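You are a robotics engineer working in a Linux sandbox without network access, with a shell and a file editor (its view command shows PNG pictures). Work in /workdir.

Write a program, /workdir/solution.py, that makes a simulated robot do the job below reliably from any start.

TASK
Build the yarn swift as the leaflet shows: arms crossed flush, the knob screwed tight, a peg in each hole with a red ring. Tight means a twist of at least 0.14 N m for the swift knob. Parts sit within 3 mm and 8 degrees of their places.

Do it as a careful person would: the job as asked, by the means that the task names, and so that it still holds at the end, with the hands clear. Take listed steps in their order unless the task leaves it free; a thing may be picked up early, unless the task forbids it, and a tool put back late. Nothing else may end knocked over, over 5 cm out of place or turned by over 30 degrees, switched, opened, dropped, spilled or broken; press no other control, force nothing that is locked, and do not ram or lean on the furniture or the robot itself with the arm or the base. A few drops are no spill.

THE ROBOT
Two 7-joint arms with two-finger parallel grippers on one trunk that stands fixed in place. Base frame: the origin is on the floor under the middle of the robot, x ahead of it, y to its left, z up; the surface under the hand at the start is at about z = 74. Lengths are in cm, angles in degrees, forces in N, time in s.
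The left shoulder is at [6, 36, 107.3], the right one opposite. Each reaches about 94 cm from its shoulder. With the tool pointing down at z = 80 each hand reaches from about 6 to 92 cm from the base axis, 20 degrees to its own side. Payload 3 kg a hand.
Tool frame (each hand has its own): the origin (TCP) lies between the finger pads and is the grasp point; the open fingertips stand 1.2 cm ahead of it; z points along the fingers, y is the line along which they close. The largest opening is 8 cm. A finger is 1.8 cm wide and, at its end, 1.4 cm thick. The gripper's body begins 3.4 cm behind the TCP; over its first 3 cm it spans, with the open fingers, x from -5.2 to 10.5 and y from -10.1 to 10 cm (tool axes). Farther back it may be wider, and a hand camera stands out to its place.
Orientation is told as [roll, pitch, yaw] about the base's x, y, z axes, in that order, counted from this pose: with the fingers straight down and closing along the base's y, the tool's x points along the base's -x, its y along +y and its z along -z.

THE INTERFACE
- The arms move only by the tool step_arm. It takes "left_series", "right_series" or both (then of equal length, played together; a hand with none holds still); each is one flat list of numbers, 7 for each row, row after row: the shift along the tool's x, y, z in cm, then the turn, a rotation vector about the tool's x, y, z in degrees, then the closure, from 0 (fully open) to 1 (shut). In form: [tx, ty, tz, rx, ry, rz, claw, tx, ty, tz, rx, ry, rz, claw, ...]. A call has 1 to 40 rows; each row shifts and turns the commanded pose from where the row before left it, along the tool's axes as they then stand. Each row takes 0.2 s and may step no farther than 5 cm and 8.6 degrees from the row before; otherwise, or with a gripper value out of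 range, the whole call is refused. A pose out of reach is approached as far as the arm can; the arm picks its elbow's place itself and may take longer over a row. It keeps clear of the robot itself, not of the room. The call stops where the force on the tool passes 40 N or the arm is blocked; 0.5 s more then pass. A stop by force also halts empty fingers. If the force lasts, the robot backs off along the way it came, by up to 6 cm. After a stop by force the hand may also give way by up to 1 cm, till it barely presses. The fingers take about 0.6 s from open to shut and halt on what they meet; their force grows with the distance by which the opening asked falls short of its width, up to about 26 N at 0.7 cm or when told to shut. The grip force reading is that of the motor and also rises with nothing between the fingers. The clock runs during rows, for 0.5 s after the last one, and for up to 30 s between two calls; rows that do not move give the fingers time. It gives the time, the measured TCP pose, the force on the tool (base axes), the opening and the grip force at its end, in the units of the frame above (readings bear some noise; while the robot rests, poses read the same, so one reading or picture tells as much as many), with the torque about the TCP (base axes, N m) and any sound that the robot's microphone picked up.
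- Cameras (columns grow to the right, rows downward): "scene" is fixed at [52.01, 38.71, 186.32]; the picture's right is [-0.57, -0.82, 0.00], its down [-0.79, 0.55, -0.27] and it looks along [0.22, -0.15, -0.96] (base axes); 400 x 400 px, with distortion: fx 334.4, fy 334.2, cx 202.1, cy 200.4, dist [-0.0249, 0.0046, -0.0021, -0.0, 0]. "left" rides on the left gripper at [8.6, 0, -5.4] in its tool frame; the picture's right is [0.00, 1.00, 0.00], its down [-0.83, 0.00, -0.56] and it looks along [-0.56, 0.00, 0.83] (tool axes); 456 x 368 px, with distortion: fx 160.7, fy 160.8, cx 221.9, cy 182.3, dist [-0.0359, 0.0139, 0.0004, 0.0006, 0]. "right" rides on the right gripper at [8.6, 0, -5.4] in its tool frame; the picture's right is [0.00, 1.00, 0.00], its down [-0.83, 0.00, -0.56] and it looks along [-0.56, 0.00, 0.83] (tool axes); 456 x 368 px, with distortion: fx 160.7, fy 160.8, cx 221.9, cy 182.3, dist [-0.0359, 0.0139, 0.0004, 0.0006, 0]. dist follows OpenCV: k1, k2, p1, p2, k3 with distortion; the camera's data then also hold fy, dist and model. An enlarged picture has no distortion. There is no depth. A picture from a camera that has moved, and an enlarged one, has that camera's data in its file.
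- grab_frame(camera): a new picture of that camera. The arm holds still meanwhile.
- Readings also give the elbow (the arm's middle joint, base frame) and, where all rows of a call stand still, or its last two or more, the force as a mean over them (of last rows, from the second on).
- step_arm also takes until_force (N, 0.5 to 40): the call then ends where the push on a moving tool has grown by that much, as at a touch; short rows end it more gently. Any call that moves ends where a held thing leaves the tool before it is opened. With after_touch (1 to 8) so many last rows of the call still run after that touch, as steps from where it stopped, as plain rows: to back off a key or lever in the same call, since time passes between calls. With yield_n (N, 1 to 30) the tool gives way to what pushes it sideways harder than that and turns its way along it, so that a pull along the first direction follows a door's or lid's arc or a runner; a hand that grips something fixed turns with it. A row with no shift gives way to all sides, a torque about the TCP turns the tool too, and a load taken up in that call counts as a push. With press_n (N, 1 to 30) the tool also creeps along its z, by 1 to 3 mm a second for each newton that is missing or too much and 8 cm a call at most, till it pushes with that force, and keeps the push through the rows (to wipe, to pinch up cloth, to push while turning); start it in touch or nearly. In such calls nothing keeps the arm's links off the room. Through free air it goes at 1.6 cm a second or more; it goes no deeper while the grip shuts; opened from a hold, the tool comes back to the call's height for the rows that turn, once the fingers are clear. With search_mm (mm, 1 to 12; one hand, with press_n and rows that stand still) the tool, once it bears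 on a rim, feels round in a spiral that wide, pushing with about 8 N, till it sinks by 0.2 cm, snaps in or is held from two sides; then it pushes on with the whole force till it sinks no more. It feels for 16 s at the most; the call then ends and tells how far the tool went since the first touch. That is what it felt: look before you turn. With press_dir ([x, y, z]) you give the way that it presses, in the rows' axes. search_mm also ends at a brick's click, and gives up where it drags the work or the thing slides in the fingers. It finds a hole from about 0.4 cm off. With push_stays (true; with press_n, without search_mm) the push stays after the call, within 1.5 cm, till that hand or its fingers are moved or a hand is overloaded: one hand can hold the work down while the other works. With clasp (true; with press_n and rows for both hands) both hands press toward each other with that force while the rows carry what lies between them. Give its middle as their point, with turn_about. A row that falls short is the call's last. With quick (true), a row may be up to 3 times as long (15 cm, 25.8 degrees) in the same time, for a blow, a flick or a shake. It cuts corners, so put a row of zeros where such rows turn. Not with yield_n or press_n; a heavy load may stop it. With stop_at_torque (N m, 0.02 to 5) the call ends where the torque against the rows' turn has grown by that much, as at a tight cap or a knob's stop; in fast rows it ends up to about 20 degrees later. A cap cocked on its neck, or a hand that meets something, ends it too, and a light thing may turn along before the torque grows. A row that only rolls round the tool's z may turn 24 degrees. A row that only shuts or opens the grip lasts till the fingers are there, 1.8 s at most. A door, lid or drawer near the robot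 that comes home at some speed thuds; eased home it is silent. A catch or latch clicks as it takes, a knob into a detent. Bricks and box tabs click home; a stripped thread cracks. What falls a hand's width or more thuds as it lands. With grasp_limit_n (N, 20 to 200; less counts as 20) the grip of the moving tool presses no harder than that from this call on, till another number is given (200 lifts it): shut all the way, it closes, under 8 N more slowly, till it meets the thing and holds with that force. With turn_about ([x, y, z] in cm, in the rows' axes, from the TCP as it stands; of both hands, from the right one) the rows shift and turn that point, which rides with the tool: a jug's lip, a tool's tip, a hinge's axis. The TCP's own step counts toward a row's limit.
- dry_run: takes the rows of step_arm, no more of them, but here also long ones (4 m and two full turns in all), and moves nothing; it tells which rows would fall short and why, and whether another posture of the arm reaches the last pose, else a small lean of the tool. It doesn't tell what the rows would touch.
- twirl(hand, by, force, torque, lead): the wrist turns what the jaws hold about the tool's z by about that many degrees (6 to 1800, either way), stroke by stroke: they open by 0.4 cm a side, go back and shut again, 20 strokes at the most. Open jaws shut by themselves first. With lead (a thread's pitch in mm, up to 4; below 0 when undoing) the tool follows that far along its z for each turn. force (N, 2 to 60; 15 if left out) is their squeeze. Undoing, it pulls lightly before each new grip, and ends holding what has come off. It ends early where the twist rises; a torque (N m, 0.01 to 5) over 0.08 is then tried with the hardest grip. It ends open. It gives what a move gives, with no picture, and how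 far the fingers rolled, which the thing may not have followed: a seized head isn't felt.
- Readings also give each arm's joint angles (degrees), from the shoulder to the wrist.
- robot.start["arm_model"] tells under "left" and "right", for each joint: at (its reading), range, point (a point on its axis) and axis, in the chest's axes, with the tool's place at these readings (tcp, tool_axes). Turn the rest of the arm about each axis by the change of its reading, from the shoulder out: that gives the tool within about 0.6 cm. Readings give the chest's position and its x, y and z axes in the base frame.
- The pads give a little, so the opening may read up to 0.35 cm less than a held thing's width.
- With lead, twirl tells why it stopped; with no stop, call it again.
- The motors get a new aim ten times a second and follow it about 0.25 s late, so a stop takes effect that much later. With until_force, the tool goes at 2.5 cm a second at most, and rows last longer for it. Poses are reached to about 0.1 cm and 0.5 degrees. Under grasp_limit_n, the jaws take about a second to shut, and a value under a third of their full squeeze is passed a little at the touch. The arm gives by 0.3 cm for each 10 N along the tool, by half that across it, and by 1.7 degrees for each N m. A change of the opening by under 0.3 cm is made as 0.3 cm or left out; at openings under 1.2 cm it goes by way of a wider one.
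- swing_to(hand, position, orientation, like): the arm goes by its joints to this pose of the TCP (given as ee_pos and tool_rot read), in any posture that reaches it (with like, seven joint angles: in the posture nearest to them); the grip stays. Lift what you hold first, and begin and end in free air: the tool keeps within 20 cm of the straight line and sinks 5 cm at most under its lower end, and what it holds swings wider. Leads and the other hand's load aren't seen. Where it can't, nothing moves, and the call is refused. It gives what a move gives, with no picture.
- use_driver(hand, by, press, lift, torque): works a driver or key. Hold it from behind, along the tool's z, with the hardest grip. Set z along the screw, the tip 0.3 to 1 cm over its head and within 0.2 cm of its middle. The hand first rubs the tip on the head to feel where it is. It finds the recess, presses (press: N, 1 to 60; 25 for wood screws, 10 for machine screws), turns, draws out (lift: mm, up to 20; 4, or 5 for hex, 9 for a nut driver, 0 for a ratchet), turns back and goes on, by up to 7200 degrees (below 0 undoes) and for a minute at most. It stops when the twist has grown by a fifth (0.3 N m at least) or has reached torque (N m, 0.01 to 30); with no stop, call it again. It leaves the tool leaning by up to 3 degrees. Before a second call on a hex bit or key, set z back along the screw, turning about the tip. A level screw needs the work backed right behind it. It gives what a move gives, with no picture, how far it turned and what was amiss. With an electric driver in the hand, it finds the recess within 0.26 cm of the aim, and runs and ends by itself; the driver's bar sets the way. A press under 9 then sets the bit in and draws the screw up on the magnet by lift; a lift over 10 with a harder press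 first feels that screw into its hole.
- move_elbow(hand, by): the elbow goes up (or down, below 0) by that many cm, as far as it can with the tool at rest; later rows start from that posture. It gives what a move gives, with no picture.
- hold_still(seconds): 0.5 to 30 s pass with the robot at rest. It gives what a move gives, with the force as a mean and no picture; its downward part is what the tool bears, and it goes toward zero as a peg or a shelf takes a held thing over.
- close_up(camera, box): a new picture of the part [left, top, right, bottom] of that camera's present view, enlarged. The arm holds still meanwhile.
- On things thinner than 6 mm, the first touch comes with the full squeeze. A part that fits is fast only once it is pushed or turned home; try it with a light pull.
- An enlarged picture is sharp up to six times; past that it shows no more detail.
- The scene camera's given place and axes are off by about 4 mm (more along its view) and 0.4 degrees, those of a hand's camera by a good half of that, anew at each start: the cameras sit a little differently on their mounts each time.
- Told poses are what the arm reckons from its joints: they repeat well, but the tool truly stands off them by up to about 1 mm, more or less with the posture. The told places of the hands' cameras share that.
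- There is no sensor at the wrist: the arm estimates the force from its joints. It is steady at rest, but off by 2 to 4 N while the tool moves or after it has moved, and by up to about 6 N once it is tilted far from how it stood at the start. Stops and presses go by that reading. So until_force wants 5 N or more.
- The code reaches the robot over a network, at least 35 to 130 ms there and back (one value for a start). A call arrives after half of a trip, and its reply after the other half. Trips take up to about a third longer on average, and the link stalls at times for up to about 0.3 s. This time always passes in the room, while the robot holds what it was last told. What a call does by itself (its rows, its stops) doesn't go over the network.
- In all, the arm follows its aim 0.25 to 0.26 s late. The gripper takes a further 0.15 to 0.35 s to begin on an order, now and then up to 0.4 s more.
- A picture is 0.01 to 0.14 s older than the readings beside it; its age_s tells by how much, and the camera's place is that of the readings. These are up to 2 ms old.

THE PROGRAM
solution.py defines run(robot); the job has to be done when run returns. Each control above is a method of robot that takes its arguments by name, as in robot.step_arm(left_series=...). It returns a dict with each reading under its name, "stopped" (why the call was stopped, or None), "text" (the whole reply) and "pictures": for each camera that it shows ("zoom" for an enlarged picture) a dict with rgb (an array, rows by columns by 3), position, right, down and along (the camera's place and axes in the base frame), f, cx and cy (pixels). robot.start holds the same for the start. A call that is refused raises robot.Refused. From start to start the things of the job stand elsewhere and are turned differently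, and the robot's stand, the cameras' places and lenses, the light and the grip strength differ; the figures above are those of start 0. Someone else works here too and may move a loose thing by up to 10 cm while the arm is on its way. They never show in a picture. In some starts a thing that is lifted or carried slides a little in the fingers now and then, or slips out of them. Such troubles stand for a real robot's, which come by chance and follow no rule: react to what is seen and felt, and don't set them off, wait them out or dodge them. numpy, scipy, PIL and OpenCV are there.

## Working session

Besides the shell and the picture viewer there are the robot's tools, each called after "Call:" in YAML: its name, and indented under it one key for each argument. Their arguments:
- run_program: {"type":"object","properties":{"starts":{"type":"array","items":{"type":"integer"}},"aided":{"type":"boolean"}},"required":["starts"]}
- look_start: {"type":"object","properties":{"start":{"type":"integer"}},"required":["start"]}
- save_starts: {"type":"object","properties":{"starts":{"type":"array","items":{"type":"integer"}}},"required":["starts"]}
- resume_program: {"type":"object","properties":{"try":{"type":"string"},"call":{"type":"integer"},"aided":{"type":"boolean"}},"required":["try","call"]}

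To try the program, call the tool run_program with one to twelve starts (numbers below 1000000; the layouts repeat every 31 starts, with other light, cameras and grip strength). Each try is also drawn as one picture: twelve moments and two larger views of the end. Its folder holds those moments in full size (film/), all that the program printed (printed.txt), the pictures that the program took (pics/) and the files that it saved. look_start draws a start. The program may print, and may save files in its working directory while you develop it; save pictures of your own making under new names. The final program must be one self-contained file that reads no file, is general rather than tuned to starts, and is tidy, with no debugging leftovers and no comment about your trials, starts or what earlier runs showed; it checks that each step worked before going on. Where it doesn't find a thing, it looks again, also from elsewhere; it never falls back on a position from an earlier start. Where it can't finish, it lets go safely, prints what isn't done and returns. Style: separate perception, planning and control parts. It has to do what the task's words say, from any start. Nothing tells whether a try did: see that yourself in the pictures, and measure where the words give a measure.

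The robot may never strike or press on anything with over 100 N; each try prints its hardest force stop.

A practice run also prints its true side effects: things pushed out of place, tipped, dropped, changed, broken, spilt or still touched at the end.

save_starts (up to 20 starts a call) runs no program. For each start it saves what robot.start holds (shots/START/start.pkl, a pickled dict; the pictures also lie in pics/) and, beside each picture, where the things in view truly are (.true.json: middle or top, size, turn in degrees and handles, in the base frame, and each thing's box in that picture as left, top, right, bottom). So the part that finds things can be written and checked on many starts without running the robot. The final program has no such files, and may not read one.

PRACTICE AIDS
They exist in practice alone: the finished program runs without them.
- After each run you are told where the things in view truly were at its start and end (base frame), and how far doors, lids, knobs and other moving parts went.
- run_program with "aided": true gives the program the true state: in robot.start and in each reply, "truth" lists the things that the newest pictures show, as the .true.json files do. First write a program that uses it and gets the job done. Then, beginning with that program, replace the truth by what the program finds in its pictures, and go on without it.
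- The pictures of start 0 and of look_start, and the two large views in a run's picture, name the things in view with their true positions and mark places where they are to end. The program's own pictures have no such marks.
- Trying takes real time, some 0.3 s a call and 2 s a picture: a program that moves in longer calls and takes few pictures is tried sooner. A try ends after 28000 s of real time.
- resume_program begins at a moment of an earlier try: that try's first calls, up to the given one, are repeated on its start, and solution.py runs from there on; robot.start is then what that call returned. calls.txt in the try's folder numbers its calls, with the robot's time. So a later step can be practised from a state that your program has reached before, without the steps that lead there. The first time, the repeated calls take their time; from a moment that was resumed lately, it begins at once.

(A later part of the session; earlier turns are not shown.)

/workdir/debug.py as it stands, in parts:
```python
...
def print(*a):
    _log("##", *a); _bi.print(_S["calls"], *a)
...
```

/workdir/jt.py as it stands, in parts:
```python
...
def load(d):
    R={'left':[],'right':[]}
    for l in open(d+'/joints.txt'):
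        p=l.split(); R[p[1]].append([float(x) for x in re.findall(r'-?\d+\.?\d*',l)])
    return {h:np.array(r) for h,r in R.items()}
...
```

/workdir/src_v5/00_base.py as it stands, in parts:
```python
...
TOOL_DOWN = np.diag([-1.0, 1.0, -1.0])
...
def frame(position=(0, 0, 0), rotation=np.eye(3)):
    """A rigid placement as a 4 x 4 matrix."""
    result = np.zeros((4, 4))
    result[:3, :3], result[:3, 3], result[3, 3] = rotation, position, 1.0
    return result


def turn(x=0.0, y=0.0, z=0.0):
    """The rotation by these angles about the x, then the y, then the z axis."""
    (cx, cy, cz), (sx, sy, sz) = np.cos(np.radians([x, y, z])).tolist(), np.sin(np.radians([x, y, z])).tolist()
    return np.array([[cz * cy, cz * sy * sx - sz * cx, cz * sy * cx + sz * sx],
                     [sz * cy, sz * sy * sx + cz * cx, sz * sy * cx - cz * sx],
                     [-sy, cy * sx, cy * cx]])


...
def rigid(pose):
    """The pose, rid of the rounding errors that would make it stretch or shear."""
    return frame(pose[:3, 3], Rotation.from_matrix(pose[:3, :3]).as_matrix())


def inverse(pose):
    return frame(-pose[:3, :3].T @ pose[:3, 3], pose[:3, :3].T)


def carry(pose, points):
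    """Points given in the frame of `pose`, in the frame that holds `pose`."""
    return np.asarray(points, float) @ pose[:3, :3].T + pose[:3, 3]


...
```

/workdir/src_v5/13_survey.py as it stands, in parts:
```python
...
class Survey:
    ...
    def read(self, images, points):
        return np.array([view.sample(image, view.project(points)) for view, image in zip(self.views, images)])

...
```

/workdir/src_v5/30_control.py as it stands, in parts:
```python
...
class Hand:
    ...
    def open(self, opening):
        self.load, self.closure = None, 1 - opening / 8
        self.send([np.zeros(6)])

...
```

```bash
cd /workdir; cat debug.py; cat lg.sh; ls runs | tail -14; ls runs/056_start186 | head -20; grep -n "depth_in_hole" runs/056_start*/log.txt | head -70
```

```text
# ---------------- development hooks (not part of the final program) ----------------
import pickle as _pk, time as _tm, traceback as _tb, builtins as _bi, zlib as _zl, base64 as _b64
np.set_printoptions(precision=2, suppress=True, linewidth=200)
_S = dict(n=0, calls=0, last=None, robot=None, job=None); _KEEP = False; _STATE = None; _HOOK = None
def _t(): return "[%4d %6.1f]" % (_S["calls"], _S["last"]["time_s"] if _S["last"] else 0)
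def _log(*a):
    with open("log.txt", "a") as f: _bi.print(_t(), *a, file=f)
def print(*a):
    _log("##", *a); _bi.print(_S["calls"], *a)
def _ps(p): return "None" if p is None else "%s y%.1f l%.1f" % (p[:3, 3], yaw_of(p), lean_of(p))
class _Robot:
    def __init__(s, r): s._r = r; s.start = r.start; s.Refused = r.Refused
    def __getattr__(s, k):
        f = getattr(s._r, k)
        def g(**a):
            r = f(**a); _S["calls"] += 1
            if "time_s" in r: _S["last"] = r
            if k in ("step_arm", "swing_to", "move_elbow"):
                h = a.get("hand") or ("left" if "left_series" in a else "right")
                with open("joints.txt", "a") as jf: _bi.print(_S["calls"], h, r[h + "_ee_pos"], r[h + "_tool_rot"], r[h + "_joint angles"], r[h + "_elbow"], file=jf)
            if r.get("truth"): _S["truth"] = r["truth"]
            if r.get("stopped"):
                h = "left" if "left_series" in a else "right"
                _log("   STOP", r["stopped"][:70], r[h + "_ee_pos"], r[h + "_contact_force"])
            for l in r.get("text", "").split("\n"):
                if "heard" in l: _log("   SOUND", l)
            return r
        return g
def _truth(*keys):
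    return " ".join("%s%s y%s t%s" % (t["name"][:9], t["centre"], t.get("yaw"), t.get("tilt")) for t in _S.get("truth", []) if any(k in t["name"] for k in keys))
def _draw(m, txt):
    ims = []
    for e in m.edges[:3]:
        im = cv2.resize(e.view.rgb[:, :, ::-1].astype(np.uint8), (684, 552), interpolation=cv2.INTER_CUBIC); k = 684 / e.view.size[0]
        hit = ((np.abs(e.offsets) < 1.5) & (e.weights > 0.4)).any(-1)
        for q, h in zip(e.pixels, hit):
            cv2.circle(im, (int(round((q[0] + .5) * k - .5)), int(round((q[1] + .5) * k - .5))), 1, (0, 255, 0) if h else (255, 0, 255), -1)
        ims.append(im)
    im = np.hstack(ims) if ims else np.zeros((50, 300, 3), np.uint8); cv2.putText(im, txt, (3, 16), 0, .55, (0, 255, 255), 1); return im
def _dump(v): return dict(rgb=v.rgb.astype(np.uint8), focal=v.focal, centre=v.centre, lens=v.lens, camera=v.camera, tool=v.tool, screens=v.screens)
_match = Observer.match
def _match2(self, hand, wide, name, pose, spread, focus=None):
    m = _match(self, hand, wide, name, pose, spread, focus); _S["n"] += 1; _S["m"] = m; d = inverse(pose) @ m.pose
    txt = "f%03d %s %s%s sup %.2f n%d" % (_S["n"], hand.name[0], "held " * (hand.load == name), name, m.support, m.count)
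    _log("  ", txt, _ps(m.pose), "d", d[:3, 3], Rotation.from_matrix(d[:3, :3]).as_rotvec(degrees=True))
    cv2.imwrite("f%03d.jpg" % _S["n"], _draw(m, txt), [1, 80])
    if 0.3 < m.support < 0.72 or _KEEP: _pk.dump(dict(views=[_dump(e.view) for e in m.edges], name=name, pose=pose, spread=spread, result=m.pose), open("f%03d.pkl" % _S["n"], "wb"))
    return m
Observer.match = _match2
_id = Observer.identify
def _id2(self, hand, name, hint, views):
    _S["n"] += 1; _pk.dump(dict(views=[_dump(v) for v in views], world=self.world.__dict__, name=name, hint=hint, truth=_S.get("truth")), open("i%03d.pkl" % _S["n"], "wb"))
    r = _id(self, hand, name, hint, views); p = self.world.poses.get(name, hint)
    m = fit_outline(self.screened(hand, name, views), part_of(name).shape, p, (1e-3, 0, 0, 0, 0, 0))
    _log("   i%03d identify" % _S["n"], name, r, "hint", _ps(hint), "->", _ps(p), "mid", middle_of(name, p), "sup %.2f" % m.support, _truth(name.split()[0] if name not in ARMS else name.split()[0]))
    cv2.imwrite("i%03d.jpg" % _S["n"], _draw(m, "i%03d %s %s %.2f" % (_S["n"], name, r, m.support)), [1, 80]); return r
Observer.identify = _id2
_ss = Observer.start_survey
def _ss2(self, views):
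    _S["n"] += 1; _log("survey s%03d" % _S["n"])
    cv2.imwrite("s%03d.jpg" % _S["n"], np.hstack([v.rgb[:, :, ::-1] for v in views]).astype(np.uint8))
    _pk.dump(dict(views=[_dump(v) for v in views], world=self.world.__dict__, truth=_S.get("truth")), open("s%03d.pkl" % _S["n"], "wb"))
    return _ss(self, views)
Observer.start_survey = _ss2
_fm = fit_mount
def fit_mount(tools, sightings, mount, height):
    r = _fm(tools, sightings, mount, height); d = inverse(mount) @ r[0]
    _pk.dump((tools, sightings, mount), open("cal%d.pkl" % _S["calls"], "wb"))
    _log("   mount", d[:3, 3], Rotation.from_matrix(d[:3, :3]).as_rotvec(degrees=True), "point", r[1], "miss %.2f" % r[2], len(tools)); return r
def _save(job):
    st = dict(world=job.world.__dict__, tight=job.tight, in_doubt=job.in_doubt, calls=_S["calls"], n=_S["n"],
              hands={n: {k: v for k, v in h.__dict__.items() if k not in ("robot", "reading")} for n, h in job.hands.items()})
    open("state%d.z" % _S["calls"], "wb").write(_zl.compress(_pk.dumps(st)))
def _wrap(cls, name, show=None):
    if not hasattr(cls, name): return
    f = getattr(cls, name)
    def g(s, *a, **k):
        if cls is Job:
            if name in ("advance", "plant", "thread_on", "rack_peg", "set_aside"): _save(s)
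            _log(name, *[x.name + ":" + str(x.load) if isinstance(x, Hand) else x for x in a if isinstance(x, (Hand, str, Slide, float))])
        t0 = _tm.time(); r = f(s, *a, **k)
        if show: _log("   ->", name, show(s, r, *a))
        if cls is Planner and _tm.time() - t0 > 3: _log("   slow", name, "%.0f s" % (_tm.time() - t0))
        return r
    setattr(cls, name, g)
for _n in ("advance", "handle", "set_down", "set_aside", "put_back", "thread_on", "start_thread", "screw_down", "plant", "rack_peg", "inspect", "look_around", "calibrate", "rake_out", "push", "slide", "examine"): _wrap(Job, _n)
for _n in ("spin", "slide_for", "exits", "site"): _wrap(Planner, _n)
_wrap(Job, "lower_onto", lambda s, r, *a: str(r))
_wrap(Job, "reach_for", lambda s, r, *a: "%s open %.1f cost %.1f tool %s %s" % (r[0].name, r[1].opening, r[1].cost, r[0].read("ee_pos"), r[0].read("tool_rot")))
_wrap(Observer, "take_stock", lambda s, r, *a: "missing %s " % s.world.missing() + " ".join("%s %s" % (n, p[:3, 3].round(1)) for n, p in s.world.poses.items()))
_dh = Observer.depth_in_hole
def _dh2(self, hand, hole, focus):
    r = _dh(self, hand, hole, focus); m = _S["m"]; tip = hand.load_pose[:3, 3]; tx, ty = hand.pose[:3, 0], hand.pose[:3, 1]
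    a = tip - carry(self.world.poses[hole.arm], (hole.offset, 0, ARM_HEIGHT)); b = tip - carry(m.pose, (hole.offset, 0, ARM_HEIGHT))
    out = m.pose[:3, 0] * np.sign(hole.offset)
    _log("   -> depth_in_hole %s r%.1f out.y %+.1f | aimed x %.2f y %.2f z %.2f | seen x %.2f y %.2f | dlean %.1f dyaw %.1f" % (hand.name, abs(hole.offset), out @ ty, a @ tx, a @ ty, a[2], b @ tx, b @ ty, lean_of(inverse(self.world.poses[hole.arm]) @ m.pose), wrapped(yaw_of(m.pose) - yaw_of(self.world.poses[hole.arm]))), "%.2f" % r); return r
Observer.depth_in_hole = _dh2
_wrap(Observer, "knob_gap", lambda s, r, *a: "%.2f" % r)
_wrap(Observer, "read_rings", lambda s, r, *a: str(s.world.redness[a[1]]))
_wrap(Hand, "wiggle", lambda s, r, *a: str(s.read("ee_pos")))
_wrap(Hand, "square_up", lambda s, r, *a: s.name)
_wrap(Hand, "close", lambda s, r: "width %.2f" % s.width)
_lp = Job.leave_peg
def _lp2(self, hand, seat):
    z = hand.load_pose[2, 3]; t = tilt_of(hand.pose); r = _lp(self, hand, seat)
    _log("   -> leave_peg gap %.2f seen %.2f tilt %.0f" % (z - seat[2, 3], z - r[2, 3], t)); return r
Job.leave_peg = _lp2
_ti = Job.tighten
def _ti2(hand, idle, twists):
    n = len(twists); r = _ti(hand, idle, twists); _log("   twists", r, "idle %.2f" % idle, np.array(twists[n:]) - idle); return r
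Job.tighten = staticmethod(_ti2)
def _job(robot):
    robot = _Robot(robot)
    if _STATE:
        pics = {h: robot._r.grab_frame(camera=h)["pictures"][h] for h in HANDS}
        robot.start = dict(robot._r.hold_still(seconds=0.5), pictures=pics)
    job = Job(robot)
    if _STATE:
        st = _pk.loads(_zl.decompress(_b64.b64decode(_STATE)))
        job.world.__dict__.update(st["world"]); job.tight, job.in_doubt = st["tight"], st["in_doubt"]; _S["calls"], _S["n"] = st["calls"] + 3, st["n"]
        for n, h in job.hands.items(): h.__dict__.update(st["hands"][n])
    _S["job"] = job
    return job
def run(robot):
    try:
        job = _job(robot)
        if not (_HOOK and _HOOK(job)): job.run()
    except Exception:
        _log(_tb.format_exc()); _bi.print(_tb.format_exc()[-900:])
    _log("end")
#!/bin/bash
# lg.sh RUNDIR FROM TO [width] : log lines between calls
awk -F'[][]' -v a=$2 -v b=$3 '{split($2,x," "); if (x[1]+0>=a && x[1]+0<=b) print}' runs/$1*/log.txt | grep -v "advance\|put_back.*None" | sed -E 's/^\[ *([0-9]+) +[0-9.]+\] */\1 /; s/  +/ /g; s/\[ /[/g' | cut -c1-${4:-150}
054_start174
055_start177
056_start179
056_start180
056_start181
056_start182
056_start183
056_start184
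056_start185
056_start186
056_start187
056_start188
056_start189
056_start190
cal37.pkl
cal62.pkl
calls.txt
f002.jpg
f003.jpg
f004.jpg
f005.jpg
f006.jpg
f007.jpg
f008.jpg
f009.jpg
f010.jpg
f011.jpg
f012.jpg
f013.jpg
f014.jpg
f015.jpg
f016.jpg
f017.jpg
f018.jpg
runs/056_start179/log.txt:144:[ 522  581.4]    -> depth_in_hole right r12.0 out.y +1.0 | aimed x 0.03 y 0.00 z -0.44 | seen x -0.02 y 0.01 | dlean 0.1 dyaw 0.3 0.42
runs/056_start179/log.txt:160:[ 567  617.6]    -> depth_in_hole right r12.0 out.y -1.0 | aimed x 0.02 y 0.00 z -0.45 | seen x 0.03 y 0.04 | dlean 0.0 dyaw 0.0 0.45
runs/056_start179/log.txt:177:[ 618  659.1]    -> depth_in_hole right r12.0 out.y -1.0 | aimed x -0.01 y -0.04 z -0.42 | seen x -0.03 y -0.04 | dlean 0.0 dyaw -0.0 0.39
runs/056_start179/log.txt:193:[ 664  697.9]    -> depth_in_hole right r12.0 out.y +1.0 | aimed x 0.12 y -0.01 z -0.46 | seen x 0.14 y -0.02 | dlean 0.0 dyaw 0.0 0.47
runs/056_start180/log.txt:189:[ 645  826.1]    -> depth_in_hole right r12.0 out.y +1.0 | aimed x 0.01 y -0.03 z -0.47 | seen x -0.05 y -0.04 | dlean 0.1 dyaw 0.3 0.44
runs/056_start180/log.txt:206:[ 691  867.4]    -> depth_in_hole right r12.0 out.y -1.0 | aimed x -0.03 y -0.02 z -0.38 | seen x -0.04 y -0.02 | dlean 0.0 dyaw -0.0 0.35
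runs/056_start180/log.txt:223:[ 736  906.4]    -> depth_in_hole right r12.0 out.y -1.0 | aimed x -0.02 y 0.04 z -0.47 | seen x 0.01 y 0.02 | dlean 0.0 dyaw 0.0 0.46
runs/056_start180/log.txt:241:[ 787  957.5]    -> depth_in_hole left r12.0 out.y +1.0 | aimed x -0.04 y 0.05 z -0.40 | seen x -0.03 y 0.03 | dlean 0.0 dyaw 0.0 0.41
runs/056_start181/log.txt:131:[ 474  551.1]    -> depth_in_hole right r12.0 out.y +1.0 | aimed x 0.01 y 0.05 z -0.39 | seen x 0.02 y 0.02 | dlean 0.7 dyaw -0.0 0.25
runs/056_start181/log.txt:138:[ 493  562.4]    -> depth_in_hole right r12.0 out.y +1.0 | aimed x -0.13 y -0.04 z -0.36 | seen x -0.05 y -0.05 | dlean 0.1 dyaw -0.4 0.35
runs/056_start181/log.txt:154:[ 540  603.6]    -> depth_in_hole right r12.0 out.y -1.0 | aimed x 0.08 y -0.08 z -0.46 | seen x 0.05 y -0.06 | dlean 0.1 dyaw -0.0 0.44
runs/056_start181/log.txt:170:[ 585  640.8]    -> depth_in_hole right r12.0 out.y -1.0 | aimed x -0.03 y -0.05 z -0.45 | seen x -0.01 y -0.02 | dlean 0.6 dyaw 0.1 0.29
runs/056_start181/log.txt:176:[ 603  652.6]    -> depth_in_hole right r12.0 out.y -1.0 | aimed x -0.10 y 0.00 z -0.44 | seen x -0.05 y -0.03 | dlean 0.0 dyaw 0.1 0.44
runs/056_start181/log.txt:192:[ 648  691.5]    -> depth_in_hole right r12.0 out.y +1.0 | aimed x 0.02 y 0.02 z -0.38 | seen x 0.00 y -0.01 | dlean 0.0 dyaw -0.0 0.40
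runs/056_start182/log.txt:142:[ 513  578.1]    -> depth_in_hole right r12.0 out.y +1.0 | aimed x 0.02 y -0.03 z -0.40 | seen x 0.02 y -0.00 | dlean 0.1 dyaw -0.0 0.42
runs/056_start182/log.txt:158:[ 559  621.0]    -> depth_in_hole left r12.0 out.y +1.0 | aimed x 0.08 y 0.02 z -0.36 | seen x -0.00 y 0.02 | dlean 1.1 dyaw 0.0 0.15
runs/056_start182/log.txt:164:[ 576  631.3]    -> depth_in_hole left r12.0 out.y +1.0 | aimed x -0.07 y -0.02 z -0.42 | seen x 0.03 y -0.03 | dlean 0.0 dyaw -0.5 0.44
runs/056_start182/log.txt:180:[ 622  672.3]    -> depth_in_hole right r12.0 out.y -1.0 | aimed x -0.09 y 0.02 z -0.52 | seen x -0.05 y -0.01 | dlean 0.1 dyaw 0.1 0.50
runs/056_start182/log.txt:196:[ 666  708.4]    -> depth_in_hole right r12.0 out.y +1.0 | aimed x 0.12 y 0.03 z -0.40 | seen x 0.13 y 0.01 | dlean 0.0 dyaw 0.0 0.40
runs/056_start183/log.txt:119:[ 423  495.2]    -> depth_in_hole right r12.0 out.y +1.0 | aimed x -0.00 y -0.01 z -0.49 | seen x -0.04 y -0.03 | dlean 0.0 dyaw 0.1 0.49
runs/056_start183/log.txt:135:[ 469  535.6]    -> depth_in_hole right r12.0 out.y -1.0 | aimed x -0.02 y -0.01 z -0.43 | seen x -0.03 y 0.01 | dlean 0.0 dyaw -0.0 0.44
runs/056_start183/log.txt:151:[ 514  574.6]    -> depth_in_hole right r12.0 out.y -1.0 | aimed x 0.01 y -0.06 z -0.46 | seen x 0.01 y -0.06 | dlean 0.0 dyaw -0.2 0.48
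runs/056_start183/log.txt:167:[ 562  618.4]    -> depth_in_hole right r12.0 out.y +1.0 | aimed x 0.08 y -0.02 z -0.43 | seen x 0.02 y -0.00 | dlean 0.0 dyaw 0.3 0.45
runs/056_start184/log.txt:163:[ 555  692.1]    -> depth_in_hole right r12.0 out.y +1.0 | aimed x 0.01 y -0.00 z -0.45 | seen x -0.02 y 0.01 | dlean 0.0 dyaw 0.1 0.47
runs/056_start184/log.txt:179:[ 601  730.6]    -> depth_in_hole right r12.0 out.y -1.0 | aimed x 0.02 y -0.07 z -0.46 | seen x 0.02 y -0.04 | dlean 0.0 dyaw -0.0 0.44
runs/056_start184/log.txt:195:[ 645  766.8]    -> depth_in_hole right r12.0 out.y -1.0 | aimed x -0.04 y -0.02 z -0.47 | seen x -0.07 y -0.02 | dlean 0.0 dyaw -0.0 0.46
runs/056_start184/log.txt:211:[ 694  813.1]    -> depth_in_hole left r12.0 out.y +1.0 | aimed x 0.05 y 0.08 z -0.45 | seen x -0.00 y 0.05 | dlean 0.3 dyaw 0.3 0.43
runs/056_start185/log.txt:123:[ 424  466.5]    -> depth_in_hole right r12.0 out.y -1.0 | aimed x 0.02 y -0.02 z -0.33 | seen x 0.03 y -0.03 | dlean 0.0 dyaw -0.0 0.33
runs/056_start185/log.txt:129:[ 441  476.4]    -> depth_in_hole right r12.0 out.y -1.0 | aimed x -0.14 y -0.02 z -0.45 | seen x -0.03 y -0.02 | dlean 0.0 dyaw 0.5 0.43
runs/056_start185/log.txt:145:[ 485  512.1]    -> depth_in_hole right r12.0 out.y +1.0 | aimed x -0.01 y -0.05 z -0.45 | seen x -0.01 y -0.05 | dlean 0.0 dyaw 0.1 0.46
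runs/056_start185/log.txt:161:[ 530  552.1]    -> depth_in_hole right r12.0 out.y +1.0 | aimed x -0.01 y -0.02 z -0.48 | seen x 0.01 y -0.04 | dlean 1.6 dyaw 0.1 0.16
runs/056_start185/log.txt:167:[ 547  562.4]    -> depth_in_hole right r12.0 out.y +1.0 | aimed x -0.20 y -0.06 z -0.46 | seen x -0.22 y -0.09 | dlean 2.6 dyaw 0.0 -0.00
runs/056_start185/log.txt:173:[ 565  573.4]    -> depth_in_hole right r12.0 out.y +1.0 | aimed x 0.04 y 0.05 z -0.47 | seen x -0.02 y 0.03 | dlean 0.0 dyaw 0.2 0.47
runs/056_start185/log.txt:189:[ 610  609.6]    -> depth_in_hole right r12.0 out.y -1.0 | aimed x -0.02 y 0.04 z -0.47 | seen x -0.05 y 0.01 | dlean 0.1 dyaw -0.1 0.45
runs/056_start186/log.txt:137:[ 473  560.2]    -> depth_in_hole right r12.0 out.y -1.0 | aimed x -0.02 y -0.01 z -0.46 | seen x -0.03 y -0.01 | dlean 0.1 dyaw -0.1 0.47
runs/056_start186/log.txt:153:[ 518  601.2]    -> depth_in_hole right r12.0 out.y +1.0 | aimed x 0.18 y 0.02 z -0.45 | seen x 0.16 y 0.02 | dlean 0.0 dyaw -0.0 0.43
runs/056_start186/log.txt:171:[ 568  645.7]    -> depth_in_hole right r12.0 out.y +1.0 | aimed x 0.01 y -0.00 z -0.42 | seen x -0.00 y 0.01 | dlean 0.1 dyaw -0.0 0.43
runs/056_start186/log.txt:187:[ 614  691.5]    -> depth_in_hole left r12.0 out.y +1.0 | aimed x 0.18 y 0.06 z -0.40 | seen x -0.03 y 0.00 | dlean 1.9 dyaw 0.5 0.04
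runs/056_start186/log.txt:194:[ 632  704.0]    -> depth_in_hole left r12.0 out.y +1.0 | aimed x 0.19 y -0.08 z -0.48 | seen x 0.34 y -0.03 | dlean 1.3 dyaw -0.5 0.75
runs/056_start186/log.txt:520:[1904 2574.8]    -> depth_in_hole left r12.0 out.y +1.0 | aimed x -0.04 y -0.02 z -0.45 | seen x -0.05 y -0.02 | dlean 0.1 dyaw 0.1 0.44
runs/056_start186/log.txt:537:[1950 2618.6]    -> depth_in_hole right r12.0 out.y -1.0 | aimed x -0.05 y -0.01 z -0.45 | seen x -0.05 y 0.00 | dlean 0.0 dyaw -0.0 0.45
runs/056_start187/log.txt:133:[ 442  537.0]    -> depth_in_hole right r12.0 out.y +1.0 | aimed x -0.05 y 0.01 z -0.51 | seen x -0.03 y 0.02 | dlean 0.1 dyaw -0.1 0.53
runs/056_start187/log.txt:149:[ 487  575.6]    -> depth_in_hole right r12.0 out.y -1.0 | aimed x 0.06 y -0.04 z -0.43 | seen x 0.00 y -0.05 | dlean 0.1 dyaw -0.4 0.43
runs/056_start187/log.txt:165:[ 531  613.5]    -> depth_in_hole right r12.0 out.y -1.0 | aimed x -0.01 y -0.04 z -0.50 | seen x -0.01 y -0.03 | dlean 0.0 dyaw -0.1 0.52
runs/056_start187/log.txt:181:[ 579  657.6]    -> depth_in_hole right r12.0 out.y +1.0 | aimed x 0.11 y 0.02 z -0.46 | seen x 0.12 y 0.00 | dlean 0.0 dyaw -0.1 0.45
runs/056_start188/log.txt:125:[ 424  516.3]    -> depth_in_hole right r12.0 out.y +1.0 | aimed x -0.03 y 0.03 z -0.47 | seen x -0.04 y -0.00 | dlean 0.0 dyaw 0.0 0.46
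runs/056_start188/log.txt:141:[ 469  555.9]    -> depth_in_hole right r12.0 out.y -1.0 | aimed x 0.00 y -0.03 z -0.47 | seen x 0.03 y -0.01 | dlean 0.0 dyaw 0.1 0.47
runs/056_start188/log.txt:157:[ 514  595.6]    -> depth_in_hole right r12.0 out.y -1.0 | aimed x -0.01 y -0.04 z -0.43 | seen x -0.02 y -0.02 | dlean 0.1 dyaw -0.2 0.43
runs/056_start188/log.txt:173:[ 559  636.8]    -> depth_in_hole right r12.0 out.y +1.0 | aimed x -0.02 y 0.03 z -0.40 | seen x -0.04 y 0.03 | dlean 0.0 dyaw -0.0 0.41
runs/056_start189/log.txt:127:[ 439  492.0]    -> depth_in_hole right r12.0 out.y +1.0 | aimed x -0.05 y 0.01 z -0.45 | seen x -0.04 y 0.04 | dlean 0.1 dyaw 0.1 0.47
runs/056_start189/log.txt:143:[ 484  529.2]    -> depth_in_hole right r12.0 out.y -1.0 | aimed x 0.08 y 0.08 z -0.45 | seen x 0.12 y 0.13 | dlean 0.1 dyaw 0.1 0.47
runs/056_start189/log.txt:159:[ 529  564.7]    -> depth_in_hole right r12.0 out.y -1.0 | aimed x -0.04 y -0.06 z -0.44 | seen x -0.01 y -0.08 | dlean 1.2 dyaw -0.0 0.23
runs/056_start189/log.txt:165:[ 546  574.9]    -> depth_in_hole right r12.0 out.y -1.0 | aimed x -0.09 y -0.02 z -0.43 | seen x 0.02 y -0.02 | dlean 0.1 dyaw 0.6 0.40
runs/056_start189/log.txt:181:[ 592  613.0]    -> depth_in_hole right r12.0 out.y +1.0 | aimed x 0.17 y 0.04 z -0.49 | seen x 0.21 y 0.04 | dlean 0.1 dyaw -0.1 0.49
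runs/056_start190/log.txt:145:[ 494  632.2]    -> depth_in_hole right r12.0 out.y +1.0 | aimed x 0.02 y 0.01 z -0.43 | seen x 0.06 y 0.02 | dlean 0.1 dyaw -0.2 0.44
runs/056_start190/log.txt:161:[ 538  670.9]    -> depth_in_hole right r12.0 out.y -1.0 | aimed x -0.06 y -0.01 z -0.47 | seen x 0.07 y -0.02 | dlean 0.1 dyaw 0.7 0.47
runs/056_start190/log.txt:177:[ 583  710.2]    -> depth_in_hole right r12.0 out.y -1.0 | aimed x 0.09 y -0.01 z -0.47 | seen x -0.00 y 0.03 | dlean 0.0 dyaw -0.5 0.46
runs/056_start190/log.txt:193:[ 629  751.5]    -> depth_in_hole right r12.0 out.y +1.0 | aimed x 0.04 y 0.02 z -0.49 | seen x 0.00 y 0.02 | dlean 0.1 dyaw 0.2 0.47
```

```bash
cd /workdir; ./lg.sh 056_start186 585 640 190; grep -n "^5[89]\|^6[0-3]" runs/056_start186/joints.txt | awk -F: '{print $2}' | awk '$1>=590 && $1<=634' | cut -c1-120
```

```text
591 f071 l peg 4 sup 0.90 n341 [81.2 -6.01 74.49] y0.0 l0.0 d [0.05 0.02 -0.02] [0. 0. 0.]
593 -> reach_for left open 3.4 cost 7.4 tool [81.2, -6.02, 82.98] [0.1, -20.0, -29.1]
594 -> close width 1.30
595 plant left:peg 4
601 f072 l held peg 4 sup 0.94 n330 [76.56 10.37 84.01] y-93.4 l0.5 d [-0.12 0.11 0.08] [-0.2 0.59 -0. ]
602 f073 l upper arm sup 0.92 n822 [64.65 10.87 79.05] y-3.8 l0.2 d [0.26 -0.1 0.08] [-0.36 0.51 -0.37]
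608 f074 l held peg 4 sup 0.93 n330 [76.75 10.19 81.52] y-93.5 l0.4 d [-0.08 0.13 -0.04] [0.15 0.1 0. ]
609 f075 l upper arm sup 0.95 n654 [64.65 10.88 79.04] y-3.9 l0.4 d [0.01 0.01 -0.01] [-0.14 0.07 -0.12]
614 f076 l upper arm sup 0.95 n580 [64.65 10.87 79.09] y-3.4 l2.2 d [-0. -0. 0.05] [-0.05 1.92 0.47]
614 -> depth_in_hole left r12.0 out.y +1.0 | aimed x 0.18 y 0.06 z -0.40 | seen x -0.03 y 0.00 | dlean 1.9 dyaw 0.5 0.04
619 f077 l held peg 4 sup 0.90 n330 [76.81 10.12 81.87] y-93.5 l0.6 d [-0.09 0.09 -0.01] [-0.04 0.2 0. ]
620 f078 l upper arm sup 0.94 n686 [64.7 10.87 79.05] y-3.5 l0.3 d [0.05 0. 0.01] [0.05 -0.03 0.36]
626 f079 l held peg 4 sup 0.92 n328 [76.75 10.35 81.52] y-93.5 l0.4 d [-0.06 0.09 -0.05] [0.09 -0.03 0. ]
627 f080 l upper arm sup 0.95 n655 [64.69 10.84 79.05] y-3.6 l0.4 d [-0.01 -0.03 -0.01] [-0.03 0.03 -0.02]
630 SOUND heard: thud, thud, thud
632 f081 l upper arm sup 0.74 n545 [64.69 10.91 79.05] y-4.1 l1.0 d [-0.01 0.07 0.01] [0.3 -1.28 -0.53]
632 -> depth_in_hole left r12.0 out.y +1.0 | aimed x 0.19 y -0.08 z -0.48 | seen x 0.34 y -0.03 | dlean 1.3 dyaw -0.5 0.75
633 SOUND heard: thud
639 f082 l peg 4 sup 0.96 n410 [76.64 10.07 79.52] y-93.4 l0.6 d [0.13 0.01 0.04] [-0.17 -0.58 -0. ]
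639 -> leave_peg gap -0.03 seen -0.07 tilt 21
639 look_around
592 left [81.18, -5.97, 83.14] [0.1, -19.9, -29.0] [25.6, 72.9, 8.1, 43.0, -10.0, 44.6, 3.5] [34.9, 20.9, 108.78]
593 left [81.2, -6.02, 82.98] [0.1, -20.0, -29.1] [25.6, 73.2, 8.1, 42.8, -10.0, 44.5, 3.5] [34.88, 20.9, 108.59]
594 left [81.21, -6.04, 83.0] [0.1, -20.0, -29.1] [25.6, 73.2, 8.1, 42.6, -10.0, 44.6, 3.5] [34.9, 20.81, 108.61]
595 left [81.17, -6.05, 85.46] [0.1, -20.0, -29.1] [25.4, 69.9, 8.2, 45.2, -9.9, 45.4, 3.6] [34.8, 21.01, 110.5]
596 left [81.16, -6.07, 87.5] [0.1, -20.0, -29.1] [25.3, 67.6, 8.3, 46.4, -9.8, 46.5, 3.6] [34.7, 21.08, 111.81]
597 left [76.41, 10.27, 92.44] [0.2, -20.1, -93.6] [-8.8, 48.4, 34.7, 79.3, -6.9, 53.7, -74.7] [34.51, 35.69, 123.22]
603 left [76.65, 10.11, 90.4] [-0.2, -20.4, -93.4] [-8.2, 50.8, 34.2, 78.3, -7.2, 52.8, -75.1] [35.21, 35.49, 121.98]
604 left [76.66, 10.11, 89.96] [-0.2, -20.4, -93.4] [-8.1, 51.1, 34.1, 78.3, -7.3, 52.4, -75.1] [35.19, 35.5, 121.81]
610 left [76.62, 10.0, 89.59] [-0.3, -20.4, -93.4] [-7.9, 51.5, 33.9, 78.3, -7.4, 52.1, -75.1] [35.29, 35.4, 121.59]
611 left [76.72, 10.1, 88.95] [-0.3, -20.4, -93.4] [-7.8, 52.1, 33.7, 78.1, -7.5, 51.7, -75.3] [35.49, 35.41, 121.3]
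615 left [76.74, 10.03, 90.28] [-0.3, -20.4, -93.4] [-8.0, 51.0, 34.1, 77.9, -7.2, 52.8, -75.1] [35.2, 35.4, 121.9]
621 left [76.56, 10.22, 90.35] [0.7, -20.8, -93.8] [-8.8, 50.2, 34.4, 79.8, -7.0, 51.1, -75.6] [35.0, 35.79, 122.31]
622 left [76.58, 10.35, 89.95] [0.7, -20.8, -93.7] [-8.8, 50.5, 34.3, 79.9, -7.0, 50.7, -75.7] [35.1, 35.8, 122.19]
628 left [76.57, 10.2, 89.65] [0.6, -20.8, -93.7] [-8.6, 50.8, 34.2, 79.8, -7.1, 50.5, -75.6] [35.21, 35.72, 121.98]
629 left [76.48, 10.18, 88.89] [0.6, -20.8, -93.7] [-8.5, 51.3, 34.0, 80.0, -7.2, 49.9, -75.8] [35.31, 35.71, 121.7]
633 left [76.5, 10.23, 87.84] [0.6, -20.8, -93.7] [-8.3, 52.2, 33.7, 80.0, -7.5, 49.0, -75.9] [35.49, 35.72, 121.21]
634 left [76.49, 10.23, 87.83] [0.6, -20.8, -93.7] [-8.3, 52.2, 33.7, 80.0, -7.5, 48.9, -75.9] [35.49, 35.72, 121.21]
```

```bash
cd /workdir; sed -n 600,612p runs/056_start186/calls.txt | cut -c1-200; ls runs/056_start186/pics | head -5; ls runs/056_start186/pics | wc -l; grep -h "held peg" runs/056_start18[0-6]/log.txt | awk '{print}' | sed -E 's/^\[ *([0-9]+) +[0-9.]+\] */\1 /; s/  +/ /g' | awk '{print $1,$3,$0}' | sed -E 's/^([0-9]+ [lr]) .* y([-0-9.]+) l([0-9.]+) d (\[[^]]*\]).*/\1 yaw \2 \4/' | paste - - | head -50
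```

```text
600 683.8 s close_up
601 684.0 s close_up
602 684.2 s close_up
603 685.5 s step_arm
604 686.4 s step_arm
605 687.5 s hold_still
606 687.7 s grab_frame
607 687.9 s close_up
608 688.0 s close_up
609 688.2 s close_up
610 689.1 s step_arm
611 690.4 s step_arm
612 691.5 s hold_still
000_left.json
000_left.png
000_right.json
000_right.png
000_scene.json
1608
144 l yaw -9.4 [-0.13 0.08 0.01]	159 l yaw -7.5 [-0.1 0.04 -0. ]
161 l yaw -7.5 [-0.11 0.04 -0.01]	176 l yaw -5.6 [ 0.07 -0.01 -0.04]
191 l yaw -7.5 [-0.03 0.08 -0. ]	206 l yaw -9.1 [ 0.01 0.04 -0. ]
221 l yaw -7.5 [-0.04 0.03 0.01]	282 l yaw -28.1 [ 0.28 0.1 -0.1 ]
624 r yaw 74.1 [ 0.01 -0.01 -0.01]	626 r yaw 74.1 [ 0.04 -0.03 -0.05]
628 r yaw 74.1 [ 0.04 -0.03 -0.04]	635 r yaw 74.6 [-0.04 0.05 0.04]
637 r yaw 74.6 [-0.02 0.04 0.02]	639 r yaw 74.6 [-0.03 0.05 0.02]
678 r yaw 73.9 [0.05 0.01 0.03]	685 r yaw 74.4 [-0.04 0.04 0.02]
723 r yaw -15.0 [-0.12 -0.02 0.18]	730 r yaw -15.4 [ 0.02 -0.01 0. ]
772 l yaw -15.1 [ 0.23 -0.01 -0.33]	774 l yaw -15.1 [ 0.35 -0.01 -0.47]
781 l yaw -15.5 [-0.02 -0.01 -0.02]	456 r yaw 80.0 [ 0. 0.05 -0.05]
458 r yaw 80.0 [ 0.01 0.05 -0.07]	460 r yaw 80.0 [ 0.01 0.05 -0.07]
467 r yaw 80.1 [-0.03 -0. 0. ]	479 r yaw 80.1 [-0.02 0.02 -0.02]
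481 r yaw 80.1 [-0.02 0.01 -0.04]	487 r yaw 80.2 [-0.01 0.02 0.02]
527 r yaw 79.9 [-0.03 0.06 0.07]	534 r yaw 80.0 [ 0. 0.05 -0.02]
572 r yaw -10.1 [-0.05 0.01 0.12]	579 r yaw -10.6 [ 0.06 0. -0.09]
590 r yaw -10.5 [ 0.02 -0.01 -0.02]	597 r yaw -11.0 [ 0.01 -0.02 -0.02]
635 r yaw -10.1 [-0.01 -0. 0.07]	642 r yaw -9.6 [ 0.03 -0.01 -0.01]
498 r yaw 84.4 [-0.07 0.1 0.03]	505 r yaw 84.5 [ 0.02 0.03 -0.05]
507 r yaw 84.5 [ 0.03 0.02 -0.06]	546 l yaw -95.4 [-0.09 0.02 0. ]
553 l yaw -96.3 [-0.02 0.06 -0.06]	564 l yaw -96.3 [-0.06 0.03 -0.03]
570 l yaw -96.3 [-0.04 0.05 -0.05]	609 r yaw -5.3 [-0.02 0.06 -0. ]
616 r yaw -5.3 [-0.02 -0.03 0.02]	653 r yaw -5.0 [-0.13 0.08 0.01]
660 r yaw -5.5 [-0.05 -0.03 -0.04]	410 r yaw 68.8 [-0.01 0.01 -0.02]
417 r yaw 69.3 [-0.04 -0.01 -0. ]	456 r yaw 68.3 [-0.04 -0.03 0.01]
463 r yaw 68.9 [-0.04 0. 0.02]	501 r yaw -20.7 [-0.02 0.03 -0.02]
508 r yaw -20.7 [ 0. 0.01 -0.03]	548 r yaw -21.3 [-0.06 0.05 -0.04]
555 r yaw -21.3 [-0.01 -0. 0. ]	127 r yaw -158.1 [-0.02 0.05 0.07]
142 r yaw -185.7 [ 0.06 0.03 -0.03]	160 r yaw 26.1 [ 0.05 -0.05 -0.07]
181 r yaw -51.4 [0.03 0.05 0.04]	533 r yaw 74.6 [-0.05 0.04 0.08]
535 r yaw 74.6 [ 0.04 0.02 -0.07]	537 r yaw 74.6 [ 0.03 0.02 -0.05]
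544 r yaw 74.6 [-0.01 -0.01 -0.03]	546 r yaw 74.6 [ 0.06 -0.02 -0.17]
548 r yaw 74.6 [ 0.06 -0.02 -0.16]	588 r yaw 73.4 [-0.06 0.01 0. ]
595 r yaw 73.4 [-0.01 0.04 -0.02]	632 r yaw -16.4 [0.11 0. 0.07]
639 r yaw -16.4 [ 0.04 -0.03 -0.01]	681 l yaw -15.6 [-0.06 0.01 0.18]
688 l yaw -15.1 [ 0.06 0.04 -0.16]	411 r yaw -7.9 [ 0. -0.03 0.01]
418 r yaw -7.9 [0.01 0.02 0.01]	429 r yaw -7.9 [ 0.02 0.03 -0.03]
435 r yaw -8.0 [-0.02 0.01 0.07]	472 r yaw -8.4 [0.02 0. 0. ]
479 r yaw -8.4 [-0. 0.01 0.01]	517 r yaw 81.7 [-0.02 -0.02 -0.01]
524 r yaw 81.7 [-0.05 -0.03 -0.02]	535 r yaw 81.7 [-0.01 -0.01 0.01]
541 r yaw 81.7 [-0.02 -0.04 -0.01]	552 r yaw 81.6 [-0.02 -0.02 0.02]
559 r yaw 81.6 [-0.02 -0.03 0. ]	597 r yaw 81.2 [-0.07 -0.03 0.02]
604 r yaw 82.2 [-0.05 -0.06 -0. ]	460 r yaw -2.6 [-0.05 0.05 0.05]
467 r yaw -2.1 [ 0.03 0.04 -0.06]	505 r yaw -2.3 [ 0. 0.09 -0.03]
512 r yaw -2.3 [ 0.03 -0.02 0.01]	551 r yaw 87.6 [0.05 0.04 0. ]
553 r yaw 87.6 [ 0.07 0.03 -0.02]	555 r yaw 87.6 [ 0.06 0.04 -0.02]
562 r yaw 87.6 [ 0.01 0.06 -0.01]	601 l yaw -93.4 [-0.12 0.11 0.08]
608 l yaw -93.5 [-0.08 0.13 -0.04]	619 l yaw -93.5 [-0.09 0.09 -0.01]
626 l yaw -93.5 [-0.06 0.09 -0.05]	984 l yaw -29.2 [-0.05 0.05 0.01]
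1003 l yaw -15.1 [-0.07 0.05 0.13]	1455 r yaw -206.7 [0.02 0.08 0. ]
```

```bash
cd /workdir; ls runs/056_start186/pics | grep -v zoom | grep json | wc -l; ls runs/056_start186/pics | sed -n 560,580p | tr '\n' ' '; cat runs/056_start186/pics/000_left.json; echo; cat > t14.py <<'E'
import json,sys,re,glob,numpy as np
exec(open('src/00_base.py').read())
np.set_printoptions(precision=3,suppress=True,linewidth=200)
d=sys.argv[1]
J={}
for l in open(d+'/joints.txt'):
    n,h=l.split()[:2]; v=[eval(x) for x in re.findall(r'\[[^]]*\]',l)]
    J[int(n)]=(h,frame(v[0],turn(*v[1])@TOOL_DOWN),v[1])
calls=[l.split() for l in open(d+'/calls.txt') if l[0].isdigit()]
pic=[c for c in calls if c[-1] in('grab_frame','close_up')]
print(len(pic),len(glob.glob(d+'/pics/*.json')))
E
python3 t14.py runs/056_start186
```

```text
393
1557_right.png 1558_zoom.json 1558_zoom.png 1561_right.json 1561_right.png 1562_zoom.json 1562_zoom.png 1565_right.json 1565_right.png 1566_zoom.json 1566_zoom.png 1571_left.json 1571_left.png 1572_zoom.json 1572_zoom.png 1575_left.json 1575_left.png 1576_zoom.json 1576_zoom.png 1579_left.json 1579_left.png {"position": [48.6, 39.88, 107.83], "right": [0.0006, 1.0, 0.0001], "down": [0.8262, -0.0005, 0.5634], "along": [0.5634, -0.0003, -0.8262], "f": 160.7, "cx": 221.9, "cy": 182.3, "fy": 160.8, "dist": [-0.0359, 0.0139, 0.0004, 0.0006, 0], "model": "radial", "age_s": 0.03}
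801 804
```

```bash
cd /workdir; cat >> t14.py <<'E'
def cam(j): return rigid(frame(j['position'],np.stack([j['right'],j['down'],j['along']],-1)))
base={}
for f in sorted(glob.glob(d+'/pics/*_left.json')+glob.glob(d+'/pics/*_right.json'),key=lambda f:int(f.split('/')[-1].split('_')[0])):
    n=int(f.split('/')[-1].split('_')[0]); h=f.split('_')[-1][:-5]
    if n==0 or n>int(sys.argv[3]): continue
    k=max(i for i in J if i<n and J[i][0]==h)
    m=inverse(J[k][1])@cam(json.load(open(f)))
    base.setdefault(h,m)
    e=m@inverse(base[h])
    if n>=int(sys.argv[2]): print(n,k,h,J[k][2],'mount',m[:3,3],'err@tcp',e[:3,3],Rotation.from_matrix(e[:3,:3]).as_rotvec(degrees=True),'tip',carry(e,(0,0,8.5))-(0,0,8.5))
E
python3 t14.py runs/056_start186 500 640
```

```text
801 804
504 501 right [0.0, -19.7, -2.3] mount [  6.032 -23.923  -7.853] err@tcp [ -0.234 -23.924   0.167] [ 0.312 19.822  0.25 ] tip [  2.648 -23.964  -0.337]
511 508 right [-0.3, -20.8, -2.3] mount [  6.24  -24.038  -7.818] err@tcp [  0.081 -23.891   0.283] [-0.407 20.582 -0.229] tip [  3.069 -23.838  -0.259]
518 515 right [-0.3, -20.8, -2.2] mount [  6.279 -24.092  -7.768] err@tcp [  0.119 -23.958   0.332] [-0.406 20.576 -0.123] tip [  3.106 -23.903  -0.21 ]
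525 522 right [-0.3, -20.7, -2.2] mount [  6.317 -24.101  -7.692] err@tcp [  0.146 -23.971   0.401] [-0.374 20.498 -0.132] tip [  3.123 -23.92   -0.138]
531 527 right [-0.2, -0.3, 48.7] mount [15.361 -0.509 -2.399] err@tcp [ 7.424 -6.473 -0.157] [  6.387 -18.738  36.933] tip [ 5.178 -8.195 -0.642]
540 536 right [0.0, -3.8, 41.0] mount [14.92  -2.645 -3.386] err@tcp [ 6.407 -7.499 -0.637] [  6.103 -15.649  29.078] tip [ 4.44  -8.926 -0.992]
550 547 right [-0.5, -4.1, 87.6] mount [-12.004  -2.185  -1.266] err@tcp [-11.931 -12.101   1.027] [ 18.176 -11.811  88.225] tip [-11.36  -14.891   0.536]
557 547 right [-0.5, -4.1, 87.6] mount [-11.855  -2.182   1.25 ] err@tcp [-11.774 -12.137   3.366] [ 19.233 -12.337  88.068] tip [-11.157 -15.069   2.821]
564 558 right [0.4, -4.4, 87.6] mount [-11.875  -1.945  -0.374] err@tcp [-11.784 -11.932   1.584] [ 20.186 -12.802  87.941] tip [-11.125 -14.989   0.987]
572 570 right [0.5, -4.7, 87.6] mount [-12.431  -2.024  -7.354] err@tcp [-12.33  -12.014  -5.411] [ 20.481 -12.624  87.872] tip [-11.629 -15.083  -6.015]
577 576 right [0.3, 0.0, -22.1] mount [ 1.592 43.454  8.238] err@tcp [-1.191 51.594 13.678] [  0.368  -0.087 -70.879] tip [-1.23  51.559 13.677]
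586 576 right [0.3, 0.0, -22.1] mount [ 2.381 43.423 14.788] err@tcp [-1.602 51.414 19.674] [ -1.753  -3.228 -63.157] tip [-1.86  51.863 19.658]
598 576 right [0.3, 0.0, -22.1] mount [30.317 53.025  5.218] err@tcp [33.364 61.437 10.069] [  -3.218   -2.969 -109.709] tip [33.481 61.979 10.051]
609 576 right [0.3, 0.0, -22.1] mount [30.045 53.219  7.849] err@tcp [33.178 61.624 12.658] [  -4.087   -2.266 -109.714] tip [33.436 62.156 12.638]
616 576 right [0.3, 0.0, -22.1] mount [30.121 53.215  8.899] err@tcp [33.253 61.619 13.711] [  -4.059   -2.27  -109.716] tip [33.508 62.149 13.691]
623 576 right [0.3, 0.0, -22.1] mount [30.191 53.147  4.108] err@tcp [33.337 61.576  8.867] [  -4.421   -2.458 -109.712] tip [33.616 62.152  8.842]
629 628 left [0.6, -20.8, -93.7] mount [-11.025  -4.018   2.787] err@tcp [-14.155   4.882   6.389] [-21.851   1.331 -60.505] tip [-12.457   7.39    5.831]
639 636 left [0.6, -20.8, -93.7] mount [-7.893 -3.247 12.293] err@tcp [-11.093   5.63   15.888] [-21.773   1.14  -60.131] tip [-9.431  8.15  15.334]
```

```bash
cd /workdir; cat > t14.py <<'E'
import json,sys,re,glob,numpy as np
exec(open('src/00_base.py').read())
np.set_printoptions(precision=3,suppress=True,linewidth=200)
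d=sys.argv[1]
J={}
for l in open(d+'/joints.txt'):
    n,h=l.split()[:2]; v=[eval(x) for x in re.findall(r'\[[^]]*\]',l)]
    J[int(n)]=(h,frame(v[0],turn(*v[1])@TOOL_DOWN),v[1])
calls=[l.split() for l in open(d+'/calls.txt') if l[0].isdigit()]
pic=[int(c[0]) for c in calls if c[-1] in('grab_frame','close_up')]
def cam(j): return rigid(frame(j['position'],np.stack([j['right'],j['down'],j['along']],-1)))
fs=sorted(glob.glob(d+'/pics/*.json'),key=lambda f:int(f.split('/')[-1].split('_')[0]))[3:]
base=frame((8.6,0,-5.4),np.array([[0,1,0],[-.8262,0,-.5634],[-.5634,0,.8262]]).T)
for n,f in zip(pic,fs):
    h=f.split('_')[-1][:-5]
    if h=='zoom' or n>int(sys.argv[3]): continue
    k=max(i for i in J if i<n and J[i][0]==h)
    m=inverse(J[k][1])@cam(json.load(open(f)))
    e=m@inverse(base)
    if n>=int(sys.argv[2]): print(n,k,h,J[k][2],'mount',m[:3,3],Rotation.from_matrix(e[:3,:3]).as_rotvec(degrees=True),'tip',carry(e,(0,0,8.5))-(0,0,8.5))
E
python3 t14.py runs/056_start186 440 640
```

```text
448 446 right [0.1, 0.1, 45.2] mount [ 8.629  0.018 -5.455] [ 0.084  0.005 -0.002] tip [ 0.03  -0.002 -0.054]
458 456 right [-0.2, 0.0, -2.2] mount [ 8.6    0.071 -5.45 ] [0.026 0.062 0.448] tip [ 0.015 -0.003 -0.041]
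465 463 right [0.1, -0.3, -2.2] mount [ 8.597 -0.002 -5.465] [-0.015  0.022 -0.041] tip [ 0.003  0.008 -0.062]
472 470 right [0.1, -0.3, -2.2] mount [ 8.596 -0.032 -5.465] [-0.033  0.015 -0.038] tip [-0.    -0.018 -0.063]
479 477 right [0.1, -0.3, -2.2] mount [ 8.64   0.047 -5.365] [ 0.001  0.038 -0.041] tip [0.049 0.053 0.041]
484 482 right [0.1, -19.8, 11.4] mount [ 8.571 -0.042 -5.466] [ 0.097 -0.072  0.045] tip [-0.047 -0.072 -0.077]
493 491 right [0.1, -19.9, 11.3] mount [ 8.623  0.01  -5.419] [ 0.057  0.025 -0.037] tip [ 0.029  0.001 -0.015]
503 501 right [0.0, -19.7, -2.3] mount [ 8.617  0.03  -5.507] [-0.013 -0.017  0.043] tip [ 0.013  0.027 -0.11 ]
510 508 right [-0.3, -20.8, -2.3] mount [ 8.599 -0.039 -5.459] [ 0.023  0.068 -0.032] tip [ 0.016 -0.04  -0.049]
517 515 right [-0.3, -20.8, -2.2] mount [ 8.629 -0.022 -5.439] [0.063 0.057 0.053] tip [ 0.042 -0.045 -0.03 ]
524 522 right [-0.3, -20.7, -2.2] mount [ 8.628  0.019 -5.398] [ 0.066 -0.022  0.047] tip [ 0.022 -0.004 -0.002]
529 527 right [-0.2, -0.3, 48.7] mount [ 8.528  0.145 -5.425] [-0.008  0.089 -0.029] tip [-0.051  0.151 -0.012]
538 536 right [0.0, -3.8, 41.0] mount [ 8.621 -0.01  -5.493] [ 0.009 -0.013 -0.024] tip [ 0.018 -0.009 -0.095]
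549 547 right [-0.5, -4.1, 87.6] mount [ 8.576  0.018 -5.407] [ 0.052  0.05  -0.027] tip [-0.012  0.01   0.   ]
560 558 right [0.4, -4.4, 87.6] mount [ 8.581  0.012 -5.485] [ 0.034  0.089 -0.006] tip [ 0.003  0.005 -0.071]
567 565 right [0.4, -4.4, 87.6] mount [ 8.581  0.012 -5.495] [ 0.051  0.107 -0.008] tip [ 0.006  0.001 -0.078]
574 572 right [0.5, -4.7, 87.6] mount [ 8.583  0.05  -5.411] [ 0.103  0.062 -0.011] tip [-0.002  0.027 -0.002]
580 578 left [0.2, -19.7, -29.2] mount [ 8.533  0.018 -5.36 ] [ 0.027 -0.06   0.024] tip [-0.082  0.008  0.031]
589 587 left [0.1, -20.0, -29.6] mount [ 8.561  0.038 -5.276] [-0.034  0.058 -0.013] tip [-0.025  0.048  0.133]
599 597 left [0.2, -20.1, -93.6] mount [ 8.549  0.059 -5.365] [-0.039  0.111 -0.03 ] tip [-0.024  0.073  0.052]
606 604 left [-0.2, -20.4, -93.4] mount [ 8.579  0.054 -5.367] [0.011 0.059 0.038] tip [-0.007  0.045  0.042]
613 611 left [-0.3, -20.4, -93.4] mount [ 8.591  0.034 -5.361] [-0.031  0.057  0.005] tip [0.005 0.04  0.048]
617 615 left [-0.3, -20.4, -93.4] mount [ 8.581  0.043 -5.39 ] [-0.092  0.062  0.034] tip [-0.004  0.061  0.02 ]
624 622 left [0.7, -20.8, -93.7] mount [ 8.563  0.036 -5.36 ] [0.05  0.09  0.039] tip [-0.015  0.018  0.053]
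631 629 left [0.6, -20.8, -93.7] mount [ 8.606  0.054 -5.366] [-0.046  0.088  0.054] tip [0.027 0.057 0.048]
638 636 left [0.6, -20.8, -93.7] mount [ 8.537  0.057 -5.435] [-0.065  0.1    0.049] tip [-0.039  0.066 -0.02 ]
```

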